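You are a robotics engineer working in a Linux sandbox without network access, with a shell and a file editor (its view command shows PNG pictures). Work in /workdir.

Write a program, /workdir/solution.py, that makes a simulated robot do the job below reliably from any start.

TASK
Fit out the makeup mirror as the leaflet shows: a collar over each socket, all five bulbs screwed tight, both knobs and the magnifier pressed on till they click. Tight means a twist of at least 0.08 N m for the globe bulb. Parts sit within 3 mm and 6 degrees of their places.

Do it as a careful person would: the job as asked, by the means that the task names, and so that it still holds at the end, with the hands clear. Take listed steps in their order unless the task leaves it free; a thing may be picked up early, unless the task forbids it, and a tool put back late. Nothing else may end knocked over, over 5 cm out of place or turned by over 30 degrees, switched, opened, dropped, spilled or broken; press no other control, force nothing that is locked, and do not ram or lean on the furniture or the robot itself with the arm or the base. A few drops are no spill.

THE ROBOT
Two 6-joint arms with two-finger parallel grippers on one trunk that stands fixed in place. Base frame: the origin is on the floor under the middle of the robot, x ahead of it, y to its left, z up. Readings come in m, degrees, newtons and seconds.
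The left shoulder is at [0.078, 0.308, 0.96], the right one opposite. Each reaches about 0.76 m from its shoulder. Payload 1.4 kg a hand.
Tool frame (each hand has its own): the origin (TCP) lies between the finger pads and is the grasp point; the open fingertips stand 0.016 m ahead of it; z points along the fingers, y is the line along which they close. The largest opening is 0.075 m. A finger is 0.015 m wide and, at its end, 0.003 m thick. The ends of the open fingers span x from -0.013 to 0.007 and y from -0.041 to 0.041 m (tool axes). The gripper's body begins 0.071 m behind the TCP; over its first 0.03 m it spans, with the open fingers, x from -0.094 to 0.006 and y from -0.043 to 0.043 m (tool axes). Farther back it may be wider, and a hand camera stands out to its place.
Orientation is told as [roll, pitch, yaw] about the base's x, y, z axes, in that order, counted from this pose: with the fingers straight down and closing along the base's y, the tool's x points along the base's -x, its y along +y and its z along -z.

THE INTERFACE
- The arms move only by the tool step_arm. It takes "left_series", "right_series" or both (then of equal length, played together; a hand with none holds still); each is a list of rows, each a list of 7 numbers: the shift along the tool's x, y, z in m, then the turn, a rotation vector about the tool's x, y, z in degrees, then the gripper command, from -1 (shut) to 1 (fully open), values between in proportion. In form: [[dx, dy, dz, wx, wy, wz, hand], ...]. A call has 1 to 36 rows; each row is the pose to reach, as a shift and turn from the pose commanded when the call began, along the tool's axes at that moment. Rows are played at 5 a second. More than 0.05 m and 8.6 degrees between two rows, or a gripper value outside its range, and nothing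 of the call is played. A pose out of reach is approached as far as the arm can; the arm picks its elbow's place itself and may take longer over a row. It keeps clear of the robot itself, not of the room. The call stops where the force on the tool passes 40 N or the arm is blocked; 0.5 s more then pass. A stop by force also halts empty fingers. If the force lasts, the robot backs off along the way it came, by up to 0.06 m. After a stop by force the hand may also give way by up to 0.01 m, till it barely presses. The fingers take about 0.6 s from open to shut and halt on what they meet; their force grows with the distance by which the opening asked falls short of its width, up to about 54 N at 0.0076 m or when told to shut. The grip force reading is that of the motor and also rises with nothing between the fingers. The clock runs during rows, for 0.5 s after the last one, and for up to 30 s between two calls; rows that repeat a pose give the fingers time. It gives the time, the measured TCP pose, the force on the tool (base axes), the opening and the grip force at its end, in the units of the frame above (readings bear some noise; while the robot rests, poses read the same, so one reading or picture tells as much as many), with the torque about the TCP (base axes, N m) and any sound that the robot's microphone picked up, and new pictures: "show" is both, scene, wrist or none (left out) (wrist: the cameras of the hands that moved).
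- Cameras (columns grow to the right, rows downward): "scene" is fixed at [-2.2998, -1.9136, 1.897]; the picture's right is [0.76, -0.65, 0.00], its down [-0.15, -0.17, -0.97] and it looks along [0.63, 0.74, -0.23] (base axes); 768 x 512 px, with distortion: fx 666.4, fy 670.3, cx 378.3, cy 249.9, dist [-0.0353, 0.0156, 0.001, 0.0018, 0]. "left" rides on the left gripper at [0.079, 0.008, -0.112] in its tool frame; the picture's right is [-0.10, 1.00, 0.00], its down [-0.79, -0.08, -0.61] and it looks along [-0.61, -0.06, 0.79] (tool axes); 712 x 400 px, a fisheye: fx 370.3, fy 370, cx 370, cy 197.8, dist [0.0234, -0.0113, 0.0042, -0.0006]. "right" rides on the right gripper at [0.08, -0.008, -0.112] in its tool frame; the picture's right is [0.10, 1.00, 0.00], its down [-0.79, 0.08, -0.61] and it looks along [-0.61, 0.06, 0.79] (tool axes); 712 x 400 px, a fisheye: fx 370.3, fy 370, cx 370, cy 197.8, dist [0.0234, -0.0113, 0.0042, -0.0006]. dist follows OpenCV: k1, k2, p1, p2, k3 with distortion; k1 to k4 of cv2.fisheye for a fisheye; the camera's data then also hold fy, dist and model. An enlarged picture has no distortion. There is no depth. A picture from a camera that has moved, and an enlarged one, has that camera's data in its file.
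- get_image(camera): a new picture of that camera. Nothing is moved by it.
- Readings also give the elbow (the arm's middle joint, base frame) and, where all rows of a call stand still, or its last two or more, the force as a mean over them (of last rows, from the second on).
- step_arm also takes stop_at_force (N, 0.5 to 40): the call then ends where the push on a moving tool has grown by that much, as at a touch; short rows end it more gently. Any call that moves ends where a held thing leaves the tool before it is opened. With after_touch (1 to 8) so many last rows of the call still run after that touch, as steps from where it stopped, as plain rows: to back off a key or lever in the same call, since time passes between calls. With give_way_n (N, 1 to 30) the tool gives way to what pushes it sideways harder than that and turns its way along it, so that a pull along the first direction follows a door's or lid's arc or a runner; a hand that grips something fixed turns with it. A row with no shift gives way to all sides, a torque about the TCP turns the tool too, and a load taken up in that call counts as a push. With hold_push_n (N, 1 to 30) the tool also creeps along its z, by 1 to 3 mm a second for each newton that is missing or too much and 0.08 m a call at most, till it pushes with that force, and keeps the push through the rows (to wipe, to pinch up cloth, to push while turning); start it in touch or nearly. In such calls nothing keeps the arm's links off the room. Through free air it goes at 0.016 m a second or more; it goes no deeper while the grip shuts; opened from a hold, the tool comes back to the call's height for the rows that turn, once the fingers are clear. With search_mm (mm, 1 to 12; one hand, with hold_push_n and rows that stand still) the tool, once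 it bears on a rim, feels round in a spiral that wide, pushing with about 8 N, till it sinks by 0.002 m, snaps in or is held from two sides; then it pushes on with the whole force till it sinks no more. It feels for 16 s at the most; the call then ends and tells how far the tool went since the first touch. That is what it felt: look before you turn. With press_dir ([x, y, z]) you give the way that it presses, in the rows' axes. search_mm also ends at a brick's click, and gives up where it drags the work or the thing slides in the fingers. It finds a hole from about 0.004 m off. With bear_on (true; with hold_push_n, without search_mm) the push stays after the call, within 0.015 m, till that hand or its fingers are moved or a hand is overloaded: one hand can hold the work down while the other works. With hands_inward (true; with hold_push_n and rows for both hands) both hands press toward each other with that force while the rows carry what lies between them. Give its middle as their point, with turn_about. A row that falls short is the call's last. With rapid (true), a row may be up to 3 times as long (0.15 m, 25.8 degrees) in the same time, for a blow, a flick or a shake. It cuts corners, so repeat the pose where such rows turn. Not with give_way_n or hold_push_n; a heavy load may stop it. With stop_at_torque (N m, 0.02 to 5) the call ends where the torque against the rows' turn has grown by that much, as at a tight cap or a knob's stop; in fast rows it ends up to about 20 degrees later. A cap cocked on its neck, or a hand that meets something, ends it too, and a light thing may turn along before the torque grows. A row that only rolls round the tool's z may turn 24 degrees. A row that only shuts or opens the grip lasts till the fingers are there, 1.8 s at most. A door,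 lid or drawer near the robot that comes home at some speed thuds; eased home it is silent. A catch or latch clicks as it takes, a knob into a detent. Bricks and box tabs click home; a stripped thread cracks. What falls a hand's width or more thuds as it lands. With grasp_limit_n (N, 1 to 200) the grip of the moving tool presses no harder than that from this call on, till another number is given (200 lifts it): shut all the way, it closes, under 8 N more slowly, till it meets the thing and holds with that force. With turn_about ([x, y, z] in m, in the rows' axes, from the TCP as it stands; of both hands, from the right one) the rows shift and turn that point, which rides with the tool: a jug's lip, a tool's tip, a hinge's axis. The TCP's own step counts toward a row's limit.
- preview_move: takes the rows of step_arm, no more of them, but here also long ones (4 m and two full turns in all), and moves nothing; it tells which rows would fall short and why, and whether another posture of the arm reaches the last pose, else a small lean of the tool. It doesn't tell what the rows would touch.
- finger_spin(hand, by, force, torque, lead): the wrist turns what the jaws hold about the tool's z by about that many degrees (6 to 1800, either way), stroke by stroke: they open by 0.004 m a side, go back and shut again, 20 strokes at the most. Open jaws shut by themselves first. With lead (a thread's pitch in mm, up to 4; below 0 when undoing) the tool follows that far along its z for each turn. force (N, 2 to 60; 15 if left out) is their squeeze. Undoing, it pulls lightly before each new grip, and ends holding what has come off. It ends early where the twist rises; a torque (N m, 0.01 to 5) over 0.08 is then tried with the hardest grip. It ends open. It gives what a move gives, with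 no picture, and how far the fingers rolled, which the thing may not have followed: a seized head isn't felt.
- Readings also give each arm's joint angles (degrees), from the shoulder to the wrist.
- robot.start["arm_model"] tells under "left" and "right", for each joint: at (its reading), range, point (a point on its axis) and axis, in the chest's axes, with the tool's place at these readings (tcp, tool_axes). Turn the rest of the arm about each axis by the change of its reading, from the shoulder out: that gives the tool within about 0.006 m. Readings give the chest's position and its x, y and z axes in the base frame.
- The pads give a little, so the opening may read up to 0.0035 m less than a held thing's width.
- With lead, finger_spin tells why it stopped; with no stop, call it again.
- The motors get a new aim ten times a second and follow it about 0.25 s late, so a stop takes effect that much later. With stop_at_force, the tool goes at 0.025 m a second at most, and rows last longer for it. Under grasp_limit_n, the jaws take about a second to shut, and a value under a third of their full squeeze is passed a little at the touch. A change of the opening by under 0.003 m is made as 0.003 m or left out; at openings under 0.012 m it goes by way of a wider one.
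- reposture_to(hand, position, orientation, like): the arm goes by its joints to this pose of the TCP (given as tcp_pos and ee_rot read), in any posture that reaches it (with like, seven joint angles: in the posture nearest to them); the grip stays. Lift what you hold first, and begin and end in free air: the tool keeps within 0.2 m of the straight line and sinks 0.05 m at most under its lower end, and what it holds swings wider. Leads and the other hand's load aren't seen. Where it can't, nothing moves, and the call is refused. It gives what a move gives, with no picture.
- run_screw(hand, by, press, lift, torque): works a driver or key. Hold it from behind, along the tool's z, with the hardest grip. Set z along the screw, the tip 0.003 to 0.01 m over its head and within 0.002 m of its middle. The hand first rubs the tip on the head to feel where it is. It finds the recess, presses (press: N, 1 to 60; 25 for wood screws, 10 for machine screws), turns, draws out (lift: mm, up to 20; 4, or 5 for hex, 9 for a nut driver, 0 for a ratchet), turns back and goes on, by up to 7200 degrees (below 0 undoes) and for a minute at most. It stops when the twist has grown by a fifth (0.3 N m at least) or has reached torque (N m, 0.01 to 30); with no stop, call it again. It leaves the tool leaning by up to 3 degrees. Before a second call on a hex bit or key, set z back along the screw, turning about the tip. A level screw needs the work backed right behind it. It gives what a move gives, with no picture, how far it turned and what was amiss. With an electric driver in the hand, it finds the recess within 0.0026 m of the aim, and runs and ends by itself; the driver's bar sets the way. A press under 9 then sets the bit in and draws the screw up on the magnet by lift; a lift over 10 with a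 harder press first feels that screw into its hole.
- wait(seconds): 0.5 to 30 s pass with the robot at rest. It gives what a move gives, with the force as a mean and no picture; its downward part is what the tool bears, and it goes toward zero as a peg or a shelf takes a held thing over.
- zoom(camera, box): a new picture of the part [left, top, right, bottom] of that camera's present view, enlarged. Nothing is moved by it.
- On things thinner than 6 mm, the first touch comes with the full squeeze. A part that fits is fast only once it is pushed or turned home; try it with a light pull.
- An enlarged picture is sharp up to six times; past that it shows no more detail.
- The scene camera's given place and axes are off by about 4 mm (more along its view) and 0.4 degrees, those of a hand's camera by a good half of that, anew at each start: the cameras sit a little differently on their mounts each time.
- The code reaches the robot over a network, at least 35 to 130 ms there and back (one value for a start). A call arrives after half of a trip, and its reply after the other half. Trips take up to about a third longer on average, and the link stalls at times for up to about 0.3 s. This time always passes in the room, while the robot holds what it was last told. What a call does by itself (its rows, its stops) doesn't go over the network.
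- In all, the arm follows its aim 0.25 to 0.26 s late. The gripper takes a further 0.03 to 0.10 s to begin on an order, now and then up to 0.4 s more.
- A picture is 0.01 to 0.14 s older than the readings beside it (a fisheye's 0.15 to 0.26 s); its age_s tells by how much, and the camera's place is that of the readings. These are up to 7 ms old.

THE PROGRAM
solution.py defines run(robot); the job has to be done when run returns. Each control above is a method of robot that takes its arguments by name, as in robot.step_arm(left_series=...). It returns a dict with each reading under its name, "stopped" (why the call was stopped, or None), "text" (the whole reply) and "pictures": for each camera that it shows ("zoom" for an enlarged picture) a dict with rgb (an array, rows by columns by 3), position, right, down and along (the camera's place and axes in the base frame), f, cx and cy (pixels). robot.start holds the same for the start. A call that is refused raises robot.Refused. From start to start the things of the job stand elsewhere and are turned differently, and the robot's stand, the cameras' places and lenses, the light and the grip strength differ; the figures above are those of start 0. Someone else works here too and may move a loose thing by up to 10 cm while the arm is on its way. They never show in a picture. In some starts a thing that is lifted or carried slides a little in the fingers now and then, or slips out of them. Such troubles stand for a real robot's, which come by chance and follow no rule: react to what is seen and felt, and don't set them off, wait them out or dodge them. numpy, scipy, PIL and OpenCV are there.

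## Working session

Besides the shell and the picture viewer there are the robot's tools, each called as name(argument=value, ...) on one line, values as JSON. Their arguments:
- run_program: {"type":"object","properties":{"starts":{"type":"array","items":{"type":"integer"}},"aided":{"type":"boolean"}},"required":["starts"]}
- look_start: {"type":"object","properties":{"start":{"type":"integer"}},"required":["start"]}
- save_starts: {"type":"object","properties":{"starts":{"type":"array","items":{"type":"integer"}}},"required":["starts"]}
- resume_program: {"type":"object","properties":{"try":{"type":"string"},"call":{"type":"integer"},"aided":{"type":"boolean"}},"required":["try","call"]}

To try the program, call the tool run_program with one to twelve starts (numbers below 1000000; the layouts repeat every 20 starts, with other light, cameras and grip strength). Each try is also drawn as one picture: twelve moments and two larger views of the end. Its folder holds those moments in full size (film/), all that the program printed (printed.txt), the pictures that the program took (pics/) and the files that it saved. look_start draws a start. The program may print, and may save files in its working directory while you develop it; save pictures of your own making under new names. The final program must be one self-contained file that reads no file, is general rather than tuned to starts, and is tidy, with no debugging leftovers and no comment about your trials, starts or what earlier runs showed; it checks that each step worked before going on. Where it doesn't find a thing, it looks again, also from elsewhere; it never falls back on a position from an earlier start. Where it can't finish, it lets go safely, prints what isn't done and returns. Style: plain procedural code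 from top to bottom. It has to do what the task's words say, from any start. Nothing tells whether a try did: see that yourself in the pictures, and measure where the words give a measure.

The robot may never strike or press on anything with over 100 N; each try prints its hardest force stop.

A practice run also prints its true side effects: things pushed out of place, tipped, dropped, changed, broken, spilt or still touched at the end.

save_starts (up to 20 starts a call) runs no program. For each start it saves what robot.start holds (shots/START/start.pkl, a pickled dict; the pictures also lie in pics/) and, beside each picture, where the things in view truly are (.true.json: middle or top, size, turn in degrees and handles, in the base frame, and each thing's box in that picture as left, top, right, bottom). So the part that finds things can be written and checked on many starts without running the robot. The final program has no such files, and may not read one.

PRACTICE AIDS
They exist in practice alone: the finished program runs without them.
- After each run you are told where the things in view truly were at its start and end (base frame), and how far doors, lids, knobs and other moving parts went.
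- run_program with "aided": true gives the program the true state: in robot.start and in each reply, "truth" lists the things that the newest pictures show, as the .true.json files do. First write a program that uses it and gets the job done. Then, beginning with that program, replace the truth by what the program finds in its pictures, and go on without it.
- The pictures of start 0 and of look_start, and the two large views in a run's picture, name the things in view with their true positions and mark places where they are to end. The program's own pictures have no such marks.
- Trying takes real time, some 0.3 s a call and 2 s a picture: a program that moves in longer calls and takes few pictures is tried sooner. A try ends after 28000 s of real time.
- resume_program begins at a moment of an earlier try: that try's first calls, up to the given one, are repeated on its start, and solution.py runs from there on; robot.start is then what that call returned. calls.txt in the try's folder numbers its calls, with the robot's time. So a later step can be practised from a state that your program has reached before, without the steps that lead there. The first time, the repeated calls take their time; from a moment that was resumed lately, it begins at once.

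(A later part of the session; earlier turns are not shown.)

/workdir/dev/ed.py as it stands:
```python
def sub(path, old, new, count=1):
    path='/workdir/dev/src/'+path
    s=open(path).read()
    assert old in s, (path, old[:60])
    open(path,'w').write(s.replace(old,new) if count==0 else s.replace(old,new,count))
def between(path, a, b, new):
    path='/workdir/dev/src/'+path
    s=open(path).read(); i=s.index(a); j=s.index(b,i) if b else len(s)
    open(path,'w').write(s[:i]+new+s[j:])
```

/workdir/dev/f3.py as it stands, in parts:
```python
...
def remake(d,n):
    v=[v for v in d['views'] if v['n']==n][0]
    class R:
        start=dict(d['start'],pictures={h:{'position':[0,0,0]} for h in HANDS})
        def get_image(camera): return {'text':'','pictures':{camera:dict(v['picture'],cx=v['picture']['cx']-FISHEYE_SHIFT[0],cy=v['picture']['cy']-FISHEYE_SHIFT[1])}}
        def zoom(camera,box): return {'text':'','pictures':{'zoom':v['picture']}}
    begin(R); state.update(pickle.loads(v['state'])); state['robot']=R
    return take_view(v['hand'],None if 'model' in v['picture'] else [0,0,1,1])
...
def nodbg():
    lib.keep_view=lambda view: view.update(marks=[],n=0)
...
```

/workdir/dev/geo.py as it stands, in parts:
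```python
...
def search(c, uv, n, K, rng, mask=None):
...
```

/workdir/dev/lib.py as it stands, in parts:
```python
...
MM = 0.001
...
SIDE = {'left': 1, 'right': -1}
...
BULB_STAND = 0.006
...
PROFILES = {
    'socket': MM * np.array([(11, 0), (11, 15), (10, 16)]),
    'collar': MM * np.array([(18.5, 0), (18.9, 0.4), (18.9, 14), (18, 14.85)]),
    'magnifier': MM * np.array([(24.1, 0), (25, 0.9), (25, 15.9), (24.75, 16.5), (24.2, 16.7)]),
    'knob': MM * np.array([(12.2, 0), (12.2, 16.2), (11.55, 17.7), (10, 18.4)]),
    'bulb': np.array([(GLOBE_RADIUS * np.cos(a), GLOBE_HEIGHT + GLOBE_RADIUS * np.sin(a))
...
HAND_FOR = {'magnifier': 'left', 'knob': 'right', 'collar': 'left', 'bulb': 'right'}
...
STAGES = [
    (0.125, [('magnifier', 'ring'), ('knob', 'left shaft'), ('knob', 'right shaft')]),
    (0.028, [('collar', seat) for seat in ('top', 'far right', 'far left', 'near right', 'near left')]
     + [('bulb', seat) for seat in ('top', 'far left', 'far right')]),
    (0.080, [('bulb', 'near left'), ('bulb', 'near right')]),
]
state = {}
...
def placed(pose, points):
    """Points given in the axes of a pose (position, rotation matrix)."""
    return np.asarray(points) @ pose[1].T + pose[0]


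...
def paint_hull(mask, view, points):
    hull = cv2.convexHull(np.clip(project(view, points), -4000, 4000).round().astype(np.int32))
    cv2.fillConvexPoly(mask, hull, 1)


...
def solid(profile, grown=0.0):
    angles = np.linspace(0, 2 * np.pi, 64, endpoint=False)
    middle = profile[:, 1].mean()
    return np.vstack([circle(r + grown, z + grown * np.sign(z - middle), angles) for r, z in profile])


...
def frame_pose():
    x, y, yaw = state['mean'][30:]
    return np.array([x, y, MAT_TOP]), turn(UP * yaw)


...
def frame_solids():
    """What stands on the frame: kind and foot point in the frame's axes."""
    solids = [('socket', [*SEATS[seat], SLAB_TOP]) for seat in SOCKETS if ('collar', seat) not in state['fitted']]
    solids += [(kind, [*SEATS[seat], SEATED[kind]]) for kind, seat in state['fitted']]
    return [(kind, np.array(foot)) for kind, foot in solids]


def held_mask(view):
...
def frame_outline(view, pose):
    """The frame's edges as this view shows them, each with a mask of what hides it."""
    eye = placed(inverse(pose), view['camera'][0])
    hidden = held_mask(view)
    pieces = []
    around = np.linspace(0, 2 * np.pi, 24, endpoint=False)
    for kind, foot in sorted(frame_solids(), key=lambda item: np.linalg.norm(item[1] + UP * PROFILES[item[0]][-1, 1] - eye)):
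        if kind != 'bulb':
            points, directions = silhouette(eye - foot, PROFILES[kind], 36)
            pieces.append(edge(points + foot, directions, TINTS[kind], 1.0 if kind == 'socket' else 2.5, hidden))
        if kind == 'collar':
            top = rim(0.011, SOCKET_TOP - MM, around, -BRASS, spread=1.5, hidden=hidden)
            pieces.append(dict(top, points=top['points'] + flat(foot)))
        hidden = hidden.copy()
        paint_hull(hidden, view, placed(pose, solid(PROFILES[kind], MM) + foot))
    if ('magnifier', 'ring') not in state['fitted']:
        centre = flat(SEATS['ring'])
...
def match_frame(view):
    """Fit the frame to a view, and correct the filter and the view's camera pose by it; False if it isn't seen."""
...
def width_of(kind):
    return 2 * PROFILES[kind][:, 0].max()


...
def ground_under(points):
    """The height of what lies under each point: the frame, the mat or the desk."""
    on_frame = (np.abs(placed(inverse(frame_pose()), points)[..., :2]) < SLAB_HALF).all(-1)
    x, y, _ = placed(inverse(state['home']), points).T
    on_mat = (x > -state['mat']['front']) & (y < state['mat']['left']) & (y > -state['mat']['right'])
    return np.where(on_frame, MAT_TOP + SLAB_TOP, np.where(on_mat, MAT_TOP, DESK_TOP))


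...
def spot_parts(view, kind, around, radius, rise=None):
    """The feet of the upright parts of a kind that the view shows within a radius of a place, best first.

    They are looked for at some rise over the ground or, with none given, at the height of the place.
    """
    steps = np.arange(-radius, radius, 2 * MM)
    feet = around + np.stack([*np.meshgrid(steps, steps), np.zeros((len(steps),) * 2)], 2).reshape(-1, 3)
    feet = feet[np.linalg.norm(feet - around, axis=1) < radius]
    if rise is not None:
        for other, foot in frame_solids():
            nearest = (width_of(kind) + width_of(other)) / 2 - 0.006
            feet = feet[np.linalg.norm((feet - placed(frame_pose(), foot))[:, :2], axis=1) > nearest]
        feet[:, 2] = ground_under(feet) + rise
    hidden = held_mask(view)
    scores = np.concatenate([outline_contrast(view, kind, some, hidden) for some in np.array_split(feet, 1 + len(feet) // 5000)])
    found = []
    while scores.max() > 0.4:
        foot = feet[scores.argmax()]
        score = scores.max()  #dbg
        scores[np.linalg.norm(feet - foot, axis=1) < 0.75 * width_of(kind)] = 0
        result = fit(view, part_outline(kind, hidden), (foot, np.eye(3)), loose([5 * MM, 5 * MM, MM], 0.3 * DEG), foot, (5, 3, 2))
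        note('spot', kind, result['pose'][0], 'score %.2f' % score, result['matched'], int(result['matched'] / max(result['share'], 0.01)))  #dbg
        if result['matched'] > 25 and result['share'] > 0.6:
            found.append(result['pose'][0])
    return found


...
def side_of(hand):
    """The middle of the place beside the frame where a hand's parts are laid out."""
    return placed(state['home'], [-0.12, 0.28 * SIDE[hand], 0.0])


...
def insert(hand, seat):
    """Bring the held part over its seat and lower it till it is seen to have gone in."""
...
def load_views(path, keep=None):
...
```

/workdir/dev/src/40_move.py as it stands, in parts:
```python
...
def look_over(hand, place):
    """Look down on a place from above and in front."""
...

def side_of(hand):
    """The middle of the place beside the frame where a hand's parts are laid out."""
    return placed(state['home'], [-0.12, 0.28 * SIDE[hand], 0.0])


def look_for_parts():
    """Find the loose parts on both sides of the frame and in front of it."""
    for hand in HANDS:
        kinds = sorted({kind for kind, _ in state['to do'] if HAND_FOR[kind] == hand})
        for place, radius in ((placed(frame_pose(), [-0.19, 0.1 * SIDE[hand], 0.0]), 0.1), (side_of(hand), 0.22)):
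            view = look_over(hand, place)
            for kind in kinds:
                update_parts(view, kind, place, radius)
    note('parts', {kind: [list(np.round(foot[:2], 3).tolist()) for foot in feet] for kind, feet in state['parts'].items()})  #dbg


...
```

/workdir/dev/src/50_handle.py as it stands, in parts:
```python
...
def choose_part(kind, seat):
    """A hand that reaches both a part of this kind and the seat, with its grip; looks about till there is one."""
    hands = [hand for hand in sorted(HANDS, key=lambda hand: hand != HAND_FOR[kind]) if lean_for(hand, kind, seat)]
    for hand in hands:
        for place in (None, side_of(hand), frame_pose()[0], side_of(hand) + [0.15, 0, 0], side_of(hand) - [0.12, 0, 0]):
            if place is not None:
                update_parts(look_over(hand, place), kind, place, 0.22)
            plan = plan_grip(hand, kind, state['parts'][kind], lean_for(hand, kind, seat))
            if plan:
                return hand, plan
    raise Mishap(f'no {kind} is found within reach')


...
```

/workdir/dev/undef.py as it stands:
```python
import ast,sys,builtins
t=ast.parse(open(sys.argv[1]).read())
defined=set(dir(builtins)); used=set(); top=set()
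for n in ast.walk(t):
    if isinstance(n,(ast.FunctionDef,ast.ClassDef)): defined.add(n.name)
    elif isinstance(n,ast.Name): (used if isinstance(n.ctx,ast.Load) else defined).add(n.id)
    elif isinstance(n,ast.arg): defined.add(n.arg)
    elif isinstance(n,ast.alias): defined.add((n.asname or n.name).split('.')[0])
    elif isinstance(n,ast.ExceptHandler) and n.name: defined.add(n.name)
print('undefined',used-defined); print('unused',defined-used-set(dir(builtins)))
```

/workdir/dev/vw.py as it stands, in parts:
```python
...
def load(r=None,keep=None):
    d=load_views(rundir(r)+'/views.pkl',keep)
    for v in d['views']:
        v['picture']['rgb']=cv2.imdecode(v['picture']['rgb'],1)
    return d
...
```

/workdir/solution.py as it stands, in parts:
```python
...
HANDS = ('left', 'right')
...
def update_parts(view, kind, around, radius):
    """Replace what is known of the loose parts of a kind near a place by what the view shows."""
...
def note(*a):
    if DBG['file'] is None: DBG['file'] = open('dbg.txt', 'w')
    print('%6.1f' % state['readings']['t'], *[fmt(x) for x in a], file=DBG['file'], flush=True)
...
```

View /workdir/runs/028_start7/film.png

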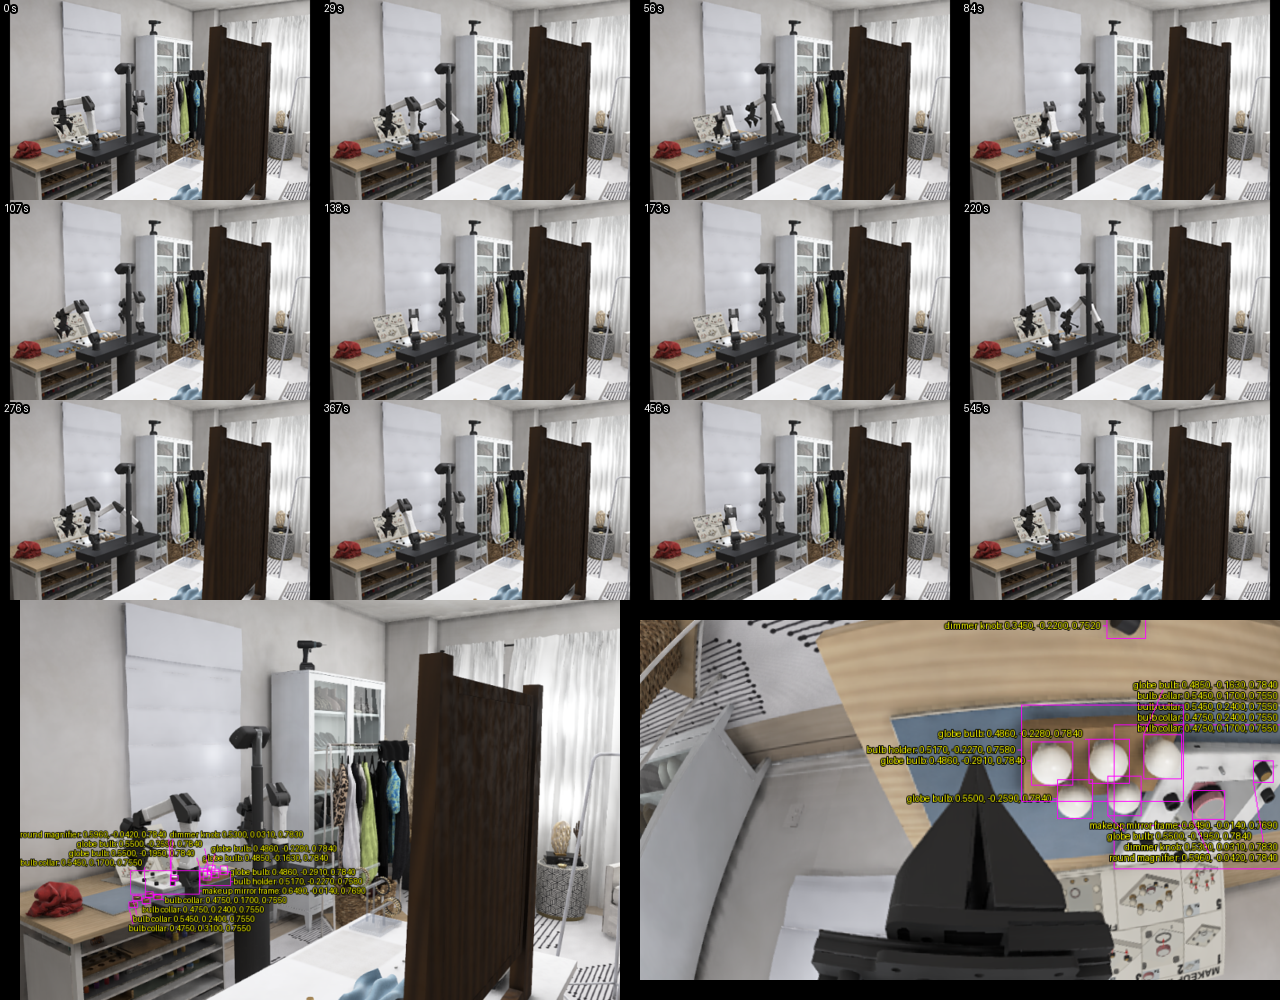

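```bash
cd /workdir; python3 - <<'E'
import sys,pickle; sys.path.insert(0,'dev')
from lib import *
for run in ('028_start7','028_start5'):
    d=load_views(f'/workdir/runs/{run}/views.pkl'); last=None
    for v in d['views']:
        s=pickle.loads(v['state']); t=[x for x in s['readings'].get('truth',[]) if 'holder' in x['name']]
        if t and (last is None or np.abs(np.array(t[0]['centre'])-last).max()>0.002):
            last=np.array(t[0]['centre']); print(run,v['n'],v['hand'],s['readings']['t'],last)
E
awk '$1>150 && $1<200' runs/028_start7/dbg.txt | grep -E "DROPPED|MISHAP|LOST|plan|!!|  \. |====|lowered" | cut -c1-190 | head -40
```

```text
028_start7 1 left 3.8 [ 0.51  -0.26   0.758]
028_start7 53 right 223.9 [ 0.513 -0.23   0.758]
028_start7 59 right 257.4 [ 0.517 -0.227  0.758]
028_start5 1 left 2.4 [ 0.51  -0.26   0.758]
028_start5 43 right 198.7 [ 0.512 -0.238  0.758]
028_start5 48 right 227.0 [ 0.514 -0.235  0.758]
 150.9       . l [0.5063 -0.0503 0.8172] err [4.1 -1.0 6.0] rot [0.8 -26.5 -38.0] F [-1.000 1.400 0.300] T [0.020 0.060 -0.010] w 48.6 g 37 q [38.4 60.6 0.0 51.7 41.1 91.0 0.3]
 153.2       . l [0.5073 -0.0497 0.8090] err [5.1 -0.4 7.1] rot [1.0 -26.7 -38.0] F [0.7000 -0.9000 0.8000] T [0.000 0.060 0.000] w 48.6 g 37 q [38.3 61.0 0.0 53.0 39.3 91.2 0.3]
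 153.2 lowered magnifier ring [0.2 -0.2 28.7] [0.7000 -0.9000 0.8000]
 155.0       . l [0.5073 -0.0497 0.8090] err [5.1 -0.4 7.3] rot [1.0 -26.7 -38.0] F [1.400 -0.700 1.400] T [0.020 0.030 -0.010] w 48.6 g 37 q [38.3 61.0 0.0 53.0 39.3 91.2 0.3]
 156.6       . l [0.5072 -0.0497 0.8088] err [5.0 -0.4 7.1] rot [1.0 -26.7 -38.0] F [1.400 1.100 1.400] T [-0.020 0.010 -0.010] w 63.6 g 0 q [38.4 61.0 0.0 53.1 39.3 91.2 0.3]
 158.6       . l [0.5060 -0.0496 0.8344] err [3.8 -0.3 2.7] rot [1.0 -26.5 -38.0] F [0.500 -0.200 -1.000] T [-0.040 -0.050 -0.020] w 63.6 g 0 q [38.4 59.7 0.0 49.5 44.3 91.2 0.3]
 164.0       . l [0.5074 -0.0511 0.8406] err [5.2 -1.8 8.9] rot [1.0 -27.0 -38.0] F [2.6 -1.7 -0.7] T [0.000 -0.020 -0.030] w 0.0 g 41 q [38.5 59.5 0.0 48.7 44.9 91.3 0.4]
 165.4       . l [0.5114 -0.0524 0.8476] err [3.6 -2.6 11.5] rot [1.7 -27.9 -38.2] F [-1.800 1.600 -0.400] T [-0.020 -0.010 0.030] w 0.0 g 41 q [38.5 59.5 0.0 47.4 45.3 91.8 0.3]
 168.0       . l [0.5128 -0.0511 0.8299] err [4.7 -1.0 8.8] rot [1.9 -27.8 -38.3] F [-0.100 0.400 1.000] T [0.000 0.020 -0.030] w 0.0 g 41 q [38.4 60.2 0.0 50.0 41.9 92.0 0.1]
 171.0       . l [0.5092 -0.0494 0.8216] err [5.7 -0.6 8.3] rot [0.8 -26.9 -37.8] F [0.0000 0.5000 0.7000] T [-0.010 0.030 -0.030] w 0.0 g 40 q [38.1 60.5 0.0 51.1 41.5 90.9 0.3]
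 173.0       . l [0.5107 -0.0507 0.8172] err [7.2 -1.9 11.8] rot [0.8 -27.3 -37.8] F [1.5 -0.9 4.8] T [0.040 0.050 -0.020] w 0.0 g 41 q [38.1 60.8 0.0 51.5 40.4 90.9 0.3]
 174.4       . l [0.5114 -0.0484 0.8168] err [13.3 -7.4 21.6] rot [1.0 -26.8 -37.5] F [-1.3 0.4 3.8] T [-0.030 0.040 -0.010] w 0.0 g 41 q [38.0 61.2 0.0 50.7 41.2 91.2 0.4]
 176.2       . l [0.5106 -0.0481 0.8151] err [25.9 -17.4 40.9] rot [0.9 -26.4 -37.3] F [-4.1 2.8 7.0] T [-0.010 0.010 0.030] w 0.0 g 41 q [38.0 61.7 0.0 50.1 41.8 91.2 0.6]
 178.0       . l [0.5089 -0.0490 0.8136] err [38.4 -29.2 60.4] rot [1.0 -26.3 -37.4] F [-1.3 1.3 11.9] T [-0.040 -0.040 0.010] w 0.0 g 41 q [38.2 61.6 0.0 50.6 41.5 91.4 0.7]
 179.6       . l [0.5088 -0.0481 0.8126] err [49.4 -36.8 74.5] rot [1.0 -26.0 -37.3] F [1.4 -1.5 17.6] T [0.010 0.050 0.010] w 0.0 g 41 q [38.1 61.9 0.0 50.2 41.9 91.3 0.7]
 181.2    !! ['heard: snap']
 181.2       . l [0.5084 -0.0473 0.8103] err [60.4 -44.8 85.9] rot [0.9 -25.8 -37.4] F [-0.7 0.8 17.6] T [-0.020 0.010 0.030] w 0.0 g 41 q [38.1 61.9 0.0 50.7 41.7 91.2 0.6]
 185.8       . l [0.5170 -0.0516 0.8562] err [6.3 -0.9 9.0] rot [1.6 -27.9 -37.5] F [-4.9 3.4 -0.9] T [-0.080 -0.030 -0.020] w 0.0 g 41 q [38.1 60.9 0.0 42.6 48.5 91.9 0.5]
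 187.6       . l [0.5172 -0.0514 0.8569] err [6.5 -0.7 9.7] rot [1.6 -28.0 -37.4] F [1.600 -1.100 -0.300] T [-0.020 0.010 -0.010] w 63.8 g 0 q [38.0 60.9 0.0 42.7 48.4 91.9 0.5]
 187.6 ====  knob left shaft
 187.6 plan knob right [0.4634 -0.4006 0.7484] lean 20 swing 0 room 32.7
 192.0       . l [0.3357 0.3637 0.9517] err [0.8 -2.1 6.0] rot [1.8 -18.0 12.8] F [0.0000 -0.6000 -0.8000] T [0.030 0.030 -0.010] w 63.8 g 0 q [-11.9 -4.4 0.0 114.8 51.5 92.1 0.9]
 193.4       . r [0.3396 -0.3594 0.9482] err [-3.7 -2.4 -2.1] rot [3.5 -17.0 -12.1] F [0.4000 -0.6000 0.3000] T [-0.040 -0.040 -0.020] w 39.5 g 0 q [-14.1 -2.6 0.0 113.9 51.9 85.9 -1.9]
 196.2       . r [0.4750 -0.3981 0.8236] err [0.7963 -0.6527 -0.3478] rot [3.7 -22.5 -13.8] F [0.000 0.200 1.500] T [0.030 0.030 0.000] w 39.5 g 0 q [-14.8 31.0 0.0 102.3 24.3 85.9 -1.0]
 198.8       . r [0.4751 -0.3989 0.8038] err [0.708 -1.403 -0.101] rot [3.5 -22.7 -13.6] F [0.500 0.500 1.100] T [-0.020 0.040 -0.050] w 39.5 g 0 q [-14.8 33.1 0.0 104.1 20.2 86.0 -1.1]
```

```bash
cd /workdir; awk '$1>200 && $1<226' runs/028_start7/dbg.txt | grep -E "DROPPED|MISHAP|LOST|plan|!!|  \. |====|lowered|view" | cut -c1-170 | head -30;  awk '$1>185 && $1<200' runs/028_start5/dbg.txt | grep -E "DROPPED|MISHAP|LOST|plan|!!|  \. |====|lowered|view" | cut -c1-170 | head -30
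```

```text
 203.8       . r [0.4729 -0.3990 0.8053] err [0.306 -1.004 1.792] rot [3.3 -22.4 -13.7] F [0.2000 0.4000 0.7000] T [-0.030 -0.030 -0.030] w 39.5 g 0 q [-14.8 32.8 0.0 104
 203.8 view 50 right  call 123
 208.3       . r [0.4721 -0.3987 0.7715] err [-0.494 -0.704 -1.841] rot [3.3 -22.1 -13.7] F [0.000 -0.200 1.000] T [-0.020 0.040 -0.040] w 39.5 g 0 q [-14.8 37.2 0.0 106.
 208.3 view 51 right  call 125
 212.2       . r [0.4720 -0.3984 0.7711] err [-0.6 -0.4 -2.2] rot [3.3 -22.0 -13.7] F [0.400 -0.300 1.100] T [0.000 0.040 -0.010] w 22.7 g 36 q [-14.8 37.2 0.0 106.0 14.9
 214.4       . r [0.4699 -0.3978 0.8055] err [-2.7 0.2 -2.8] rot [3.5 -21.3 -13.8] F [0.6 0.9 -2.1] T [-0.030 -0.010 -0.020] w 22.7 g 36 q [-14.8 32.8 0.0 103.8 22.1 86.1
 214.4 view 52 right zoom call 128
 218.1 DROPPED ('knob', 'left shaft') carry 10 27 [0.4456 -0.2127 0.8297]
 218.1    !! ['stopped: the held thing left the tool']
 218.1       . r [0.4565 -0.2050 0.8330] err [20.0 -233.4 -2.5] rot [2.8 -21.2 11.8] F [-2.4 -0.2 0.4] T [-0.060 -0.050 -0.030] w 32.8 g 0 q [12.3 27.3 0.0 105.4 26.1 87.
 218.1 MISHAP the knob slipped out of the fingers
 218.1 ====  knob left shaft
 219.7       . r [0.4562 -0.2041 0.8333] err [-0.3000 0.9000 0.3000] rot [3.1 -21.1 11.8] F [-2.3 -0.8 0.0] T [-0.010 -0.030 0.010] w 38.8 g 0 q [12.4 27.3 0.0 105.3 26.2
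 222.1       . r [0.4542 -0.2048 0.8713] err [-2.3 0.2 -1.7] rot [3.2 -20.7 11.8] F [-0.600 -0.500 -1.500] T [0.000 -0.040 -0.010] w 38.8 g 0 q [12.3 23.7 0.0 101.0 34.6 
 223.9       . r [0.4004 -0.2170 0.9001] err [-1.986 0.243 -0.430] rot [4.2 -16.9 13.1] F [2.8 0.2 -0.3] T [-0.040 -0.030 -0.060] w 38.8 g 0 q [11.7 13.6 0.0 107.3 42.4 8
 223.9 view 53 right  call 133
 223.9 LOST knob [0.4506 -0.2119 0.8093] [[0.523, -0.401, 0.749]] [([0.345, -0.22, 0.752], 89), ([0.535, -0.395, 0.757], 0)]
 223.9 plan knob right [0.5232 -0.4012 0.7487] lean 20 swing 0 room 198.4
 225.7       . r [0.4004 -0.2170 0.9001] err [-1.986 0.243 -0.430] rot [4.2 -16.9 13.1] F [2.7 0.3 0.1] T [0.000 -0.030 -0.020] w 38.8 g 0 q [11.7 13.6 0.0 107.3 42.4 85.
 186.9       . r [0.4692 -0.3939 0.7669] err [-0.7 -0.8 -2.7] rot [-0.6 -17.3 -13.2] F [-1.100 0.700 1.300] T [0.030 0.000 -0.030] w 22.7 g 35 q [-12.7 40.0 0.0 101.1 21.
 189.1       . r [0.4684 -0.3932 0.8024] err [-1.5 -0.1 -2.2] rot [-0.7 -17.1 -13.1] F [0.2000 0.2000 -0.6000] T [0.000 -0.020 0.000] w 22.7 g 35 q [-12.6 35.6 0.0 98.9 2
 189.1 view 42 right zoom call 110
 193.2 DROPPED ('knob', 'left shaft') carry 13 26 [0.4535 -0.1422 0.8329]
 193.2    !! ['stopped: the held thing left the tool']
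 193.2       . r [0.4497 -0.1450 0.8305] err [9.3 -154.7 -1.0] rot [-0.6 -16.2 19.7] F [-2.2 -1.9 0.2] T [-0.010 -0.020 -0.020] w 32.8 g 0 q [21.9 33.6 0.0 95.2 35.1 91.2
 193.2 MISHAP the knob slipped out of the fingers
 193.2 ====  knob left shaft
 194.8       . r [0.4501 -0.1442 0.8304] err [0.4000 0.8000 -0.1000] rot [-0.5 -16.4 19.8] F [-0.900 -1.100 1.200] T [-0.010 -0.050 -0.010] w 38.7 g 0 q [22.0 33.5 0.0 95
 197.1       . r [0.4489 -0.1446 0.8655] err [-0.8 0.4 -5.0] rot [-0.5 -15.5 19.8] F [-0.3000 0.2000 -0.4000] T [0.020 -0.060 0.050] w 38.7 g 0 q [22.0 31.2 0.0 90.4 42.9
 198.7       . r [0.4012 -0.1640 0.8922] err [1.3 1.4 -3.7] rot [-0.5 -12.7 21.3] F [1.800 1.400 0.500] T [-0.020 -0.030 -0.030] w 38.7 g 0 q [21.9 21.1 0.0 98.8 47.4 90.
 198.7 view 43 right  call 115
 198.7 LOST knob [0.4599 -0.1398 0.8104] [[0.541, -0.395, 0.748]] [([0.403, -0.204, 0.752], 89), ([0.535, -0.395, 0.757], 0)]
 198.7 plan knob right [0.5410 -0.3946 0.7485] lean 20 swing 0 room 191.5
```

```bash
cd /workdir
python3 - <<'E'
import sys; sys.path.insert(0,'dev')
from ed import sub, between
sub('35_parts.py', """    if rise is not None:
        for other, foot in frame_solids():
            nearest = (width_of(kind) + width_of(other)) / 2 - 0.006
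            feet = feet[np.linalg.norm((feet - placed(frame_pose(), foot))[:, :2], axis=1) > nearest]
        feet[:, 2] = ground_under(feet) + rise
    hidden = held_mask(view)
""", """    hidden = held_mask(view)
    if rise is not None:
        feet[:, 2] = ground_under(feet) + rise
        for other, foot in frame_solids():
            paint_hull(hidden, view, placed(frame_pose(), solid(PROFILES[other], MM) + foot))
""")
E
dev/build.sh m_none.py; cat > dev/t15.py <<'E'
import sys; sys.path.insert(0,'/workdir/dev')
from f3 import *
nodbg()
import lib
for run in sys.argv[1:]:
    L=open(f'/workdir/runs/{run}/dbg.txt').read().split('\n')
    ns=[];last=None
    for i,l in enumerate(L):
        m=re.search(r'view (\d+) (\w+) ',l)
        if m: last=int(m[1])
        if ' parts {' in l: ns+= [last-3,last-2,last-1,last]
    d=load(run,ns); out=[]
    for k,n in enumerate(ns):
        v=remake(d,n); match_frame(v); hand=v['hand']
        place,radius=((placed(frame_pose(), [-0.19, 0.1 * SIDE[hand], 0.0]), 0.1), (side_of(hand), 0.22))[k%2]
        for kind in sorted({kind for kind, _ in state['to do'] if HAND_FOR[kind] == hand}):
            out.append('%s%d'%(kind[0],len(spot_parts(v,kind,place,radius,BULB_STAND if kind=='bulb' else 0.0))))
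        out.append('|')
    print(run,' '.join(out))
E
python3 dev/t15.py 027_start221 027_start202 027_start218 027_start232 027_start235 2>&1 | tail
```

```text
027_start221 c1 m0 | c5 m1 | b1 k0 | b4 k2 | c0 | c5 | b0 | b4 |
027_start202 c1 m0 | c5 m1 | b1 k0 | b5 k2 | c0 | c5 | b0 | b5 |
027_start218 c1 m0 | c5 m1 | b1 k0 | b5 k2 | c0 | c5 | b0 | b5 |
027_start232 c1 m0 | c5 m1 | b1 k0 | b5 k2 | c0 | c5 | b0 | b4 |
027_start235 c1 m0 | c5 m1 | b1 k0 | b5 k2 | c0 | c5 | b0 | b4 |
```

```bash
cd /workdir; for s in 202 204 217 218 219 220 221 223 226 227 232 235; do grep " parts {" runs/027_start$s/dbg.txt | python3 -c "
import sys,ast
print($s,[{k[0]:len(v) for k,v in ast.literal_eval(l[l.index('{'):]).items()} for l in sys.stdin])"; done; grep -B14 -m2 " parts {" runs/027_start232/dbg.txt | grep -E "spot bulb|view" | cut -c1-120
```

```text
202 [{'m': 1, 'k': 2, 'c': 5, 'b': 5}, {'m': 0, 'k': 0, 'c': 5, 'b': 5}]
204 [{'m': 1, 'k': 2, 'c': 5, 'b': 5}, {'m': 0, 'k': 0, 'c': 5, 'b': 5}]
217 [{'m': 1, 'k': 2, 'c': 5, 'b': 5}, {'m': 0, 'k': 0, 'c': 5, 'b': 5}]
218 [{'m': 1, 'k': 2, 'c': 5, 'b': 5}, {'m': 0, 'k': 0, 'c': 5, 'b': 5}]
219 [{'m': 1, 'k': 2, 'c': 5, 'b': 5}, {'m': 0, 'k': 0, 'c': 5, 'b': 5}]
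220 [{'m': 1, 'k': 2, 'c': 5, 'b': 5}, {'m': 0, 'k': 0, 'c': 5, 'b': 5}]
221 [{'m': 1, 'k': 2, 'c': 5, 'b': 4}, {'m': 0, 'k': 0, 'c': 5, 'b': 4}]
223 [{'m': 1, 'k': 2, 'c': 5, 'b': 5}, {'m': 0, 'k': 0, 'c': 5, 'b': 5}]
226 [{'m': 1, 'k': 2, 'c': 5, 'b': 5}, {'m': 0, 'k': 0, 'c': 5, 'b': 5}]
227 [{'m': 1, 'k': 2, 'c': 5, 'b': 5}, {'m': 0, 'k': 0, 'c': 5, 'b': 5}]
232 [{'m': 1, 'k': 2, 'c': 5, 'b': 5}, {'m': 0, 'k': 0, 'c': 5, 'b': 5}]
235 [{'m': 1, 'k': 2, 'c': 5, 'b': 5}, {'m': 0, 'k': 0, 'c': 5, 'b': 5}]
  45.9 spot bulb [0.4873 -0.2088 0.7547] score 0.89 44 47
  45.9 spot bulb [0.4991 -0.1360 0.7541] score 0.49 12 48
  48.8 view 16 right  call 29
  48.8 spot bulb [0.4846 -0.3369 0.7549] score 0.89 48 48
  48.8 spot bulb [0.5491 -0.3063 0.7548] score 0.89 44 48
  48.8 spot bulb [0.4859 -0.2730 0.7548] score 0.89 48 48
  48.8 spot bulb [0.4870 -0.2091 0.7549] score 0.89 47 48
  48.8 spot bulb [0.5506 -0.2424 0.7542] score 0.77 32 33
  48.8 spot bulb [0.5043 -0.1513 0.7542] score 0.48 13 48
 322.6 spot bulb [0.4264 -0.1305 0.7459] score 0.45 10 27
 322.6 spot bulb [0.4289 -0.1003 0.7460] score 0.42 11 32
 325.5 view 72 right  call 184
 325.5 spot bulb [0.4838 -0.3374 0.7550] score 0.89 48 48
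 325.5 spot bulb [0.4849 -0.2735 0.7549] score 0.89 48 48
 325.5 spot bulb [0.4861 -0.2097 0.7548] score 0.89 47 48
 325.5 spot bulb [0.5486 -0.3066 0.7546] score 0.87 37 39
 325.5 spot bulb [0.5499 -0.2425 0.7541] score 0.62 22 27
 325.5 spot bulb [0.4959 -0.0927 0.7800] score 0.54 20 48
 325.5 spot bulb [0.4333 -0.1075 0.7803] score 0.43 8 38
```

```bash
cd /workdir; python3 - <<'E'
import sys; sys.path.insert(0,'dev')
from ed import sub, between
between('40_move.py', 'def side_of(hand):', "    note('parts'", '''def search_places(hand):
    """The places to look over for a hand's parts: in front of the frame, beside it, and round about."""
    beside = [(-0.12, 0.28), (0.02, 0.24), (-0.12, 0.40), (-0.24, 0.24), (-0.1, 0.04)]
    return ([placed(frame_pose(), [-0.19, 0.1 * SIDE[hand], 0.0])]
            + [placed(state['home'], [x, y * SIDE[hand], 0.0]) for x, y in beside])


def look_for_parts():
    """Find the loose parts, from more places if some are missing."""
    for hand in HANDS:
        kinds = [kind for kind, _ in state['to do'] if HAND_FOR[kind] == hand]
        for count, place in enumerate(search_places(hand)):
            if count >= 2 and all(len(state['parts'][kind]) >= kinds.count(kind) for kind in kinds):
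                break
            view = look_over(hand, place)
            for kind in sorted(set(kinds)):
                update_parts(view, kind, place, 0.22 if count else 0.1)
''')
sub('50_handle.py', "        for place in (None, side_of(hand), frame_pose()[0], side_of(hand) + [0.15, 0, 0], side_of(hand) - [0.12, 0, 0]):\n", "        for place in (None, *search_places(hand)[1:]):\n")
E
grep -n "side_of" dev/src/*.py; dev/build.sh m_none.py; python3 dev/undef.py solution.py
```

```text
undefined set()
unused {'traceback', '_', 'restore'}
```

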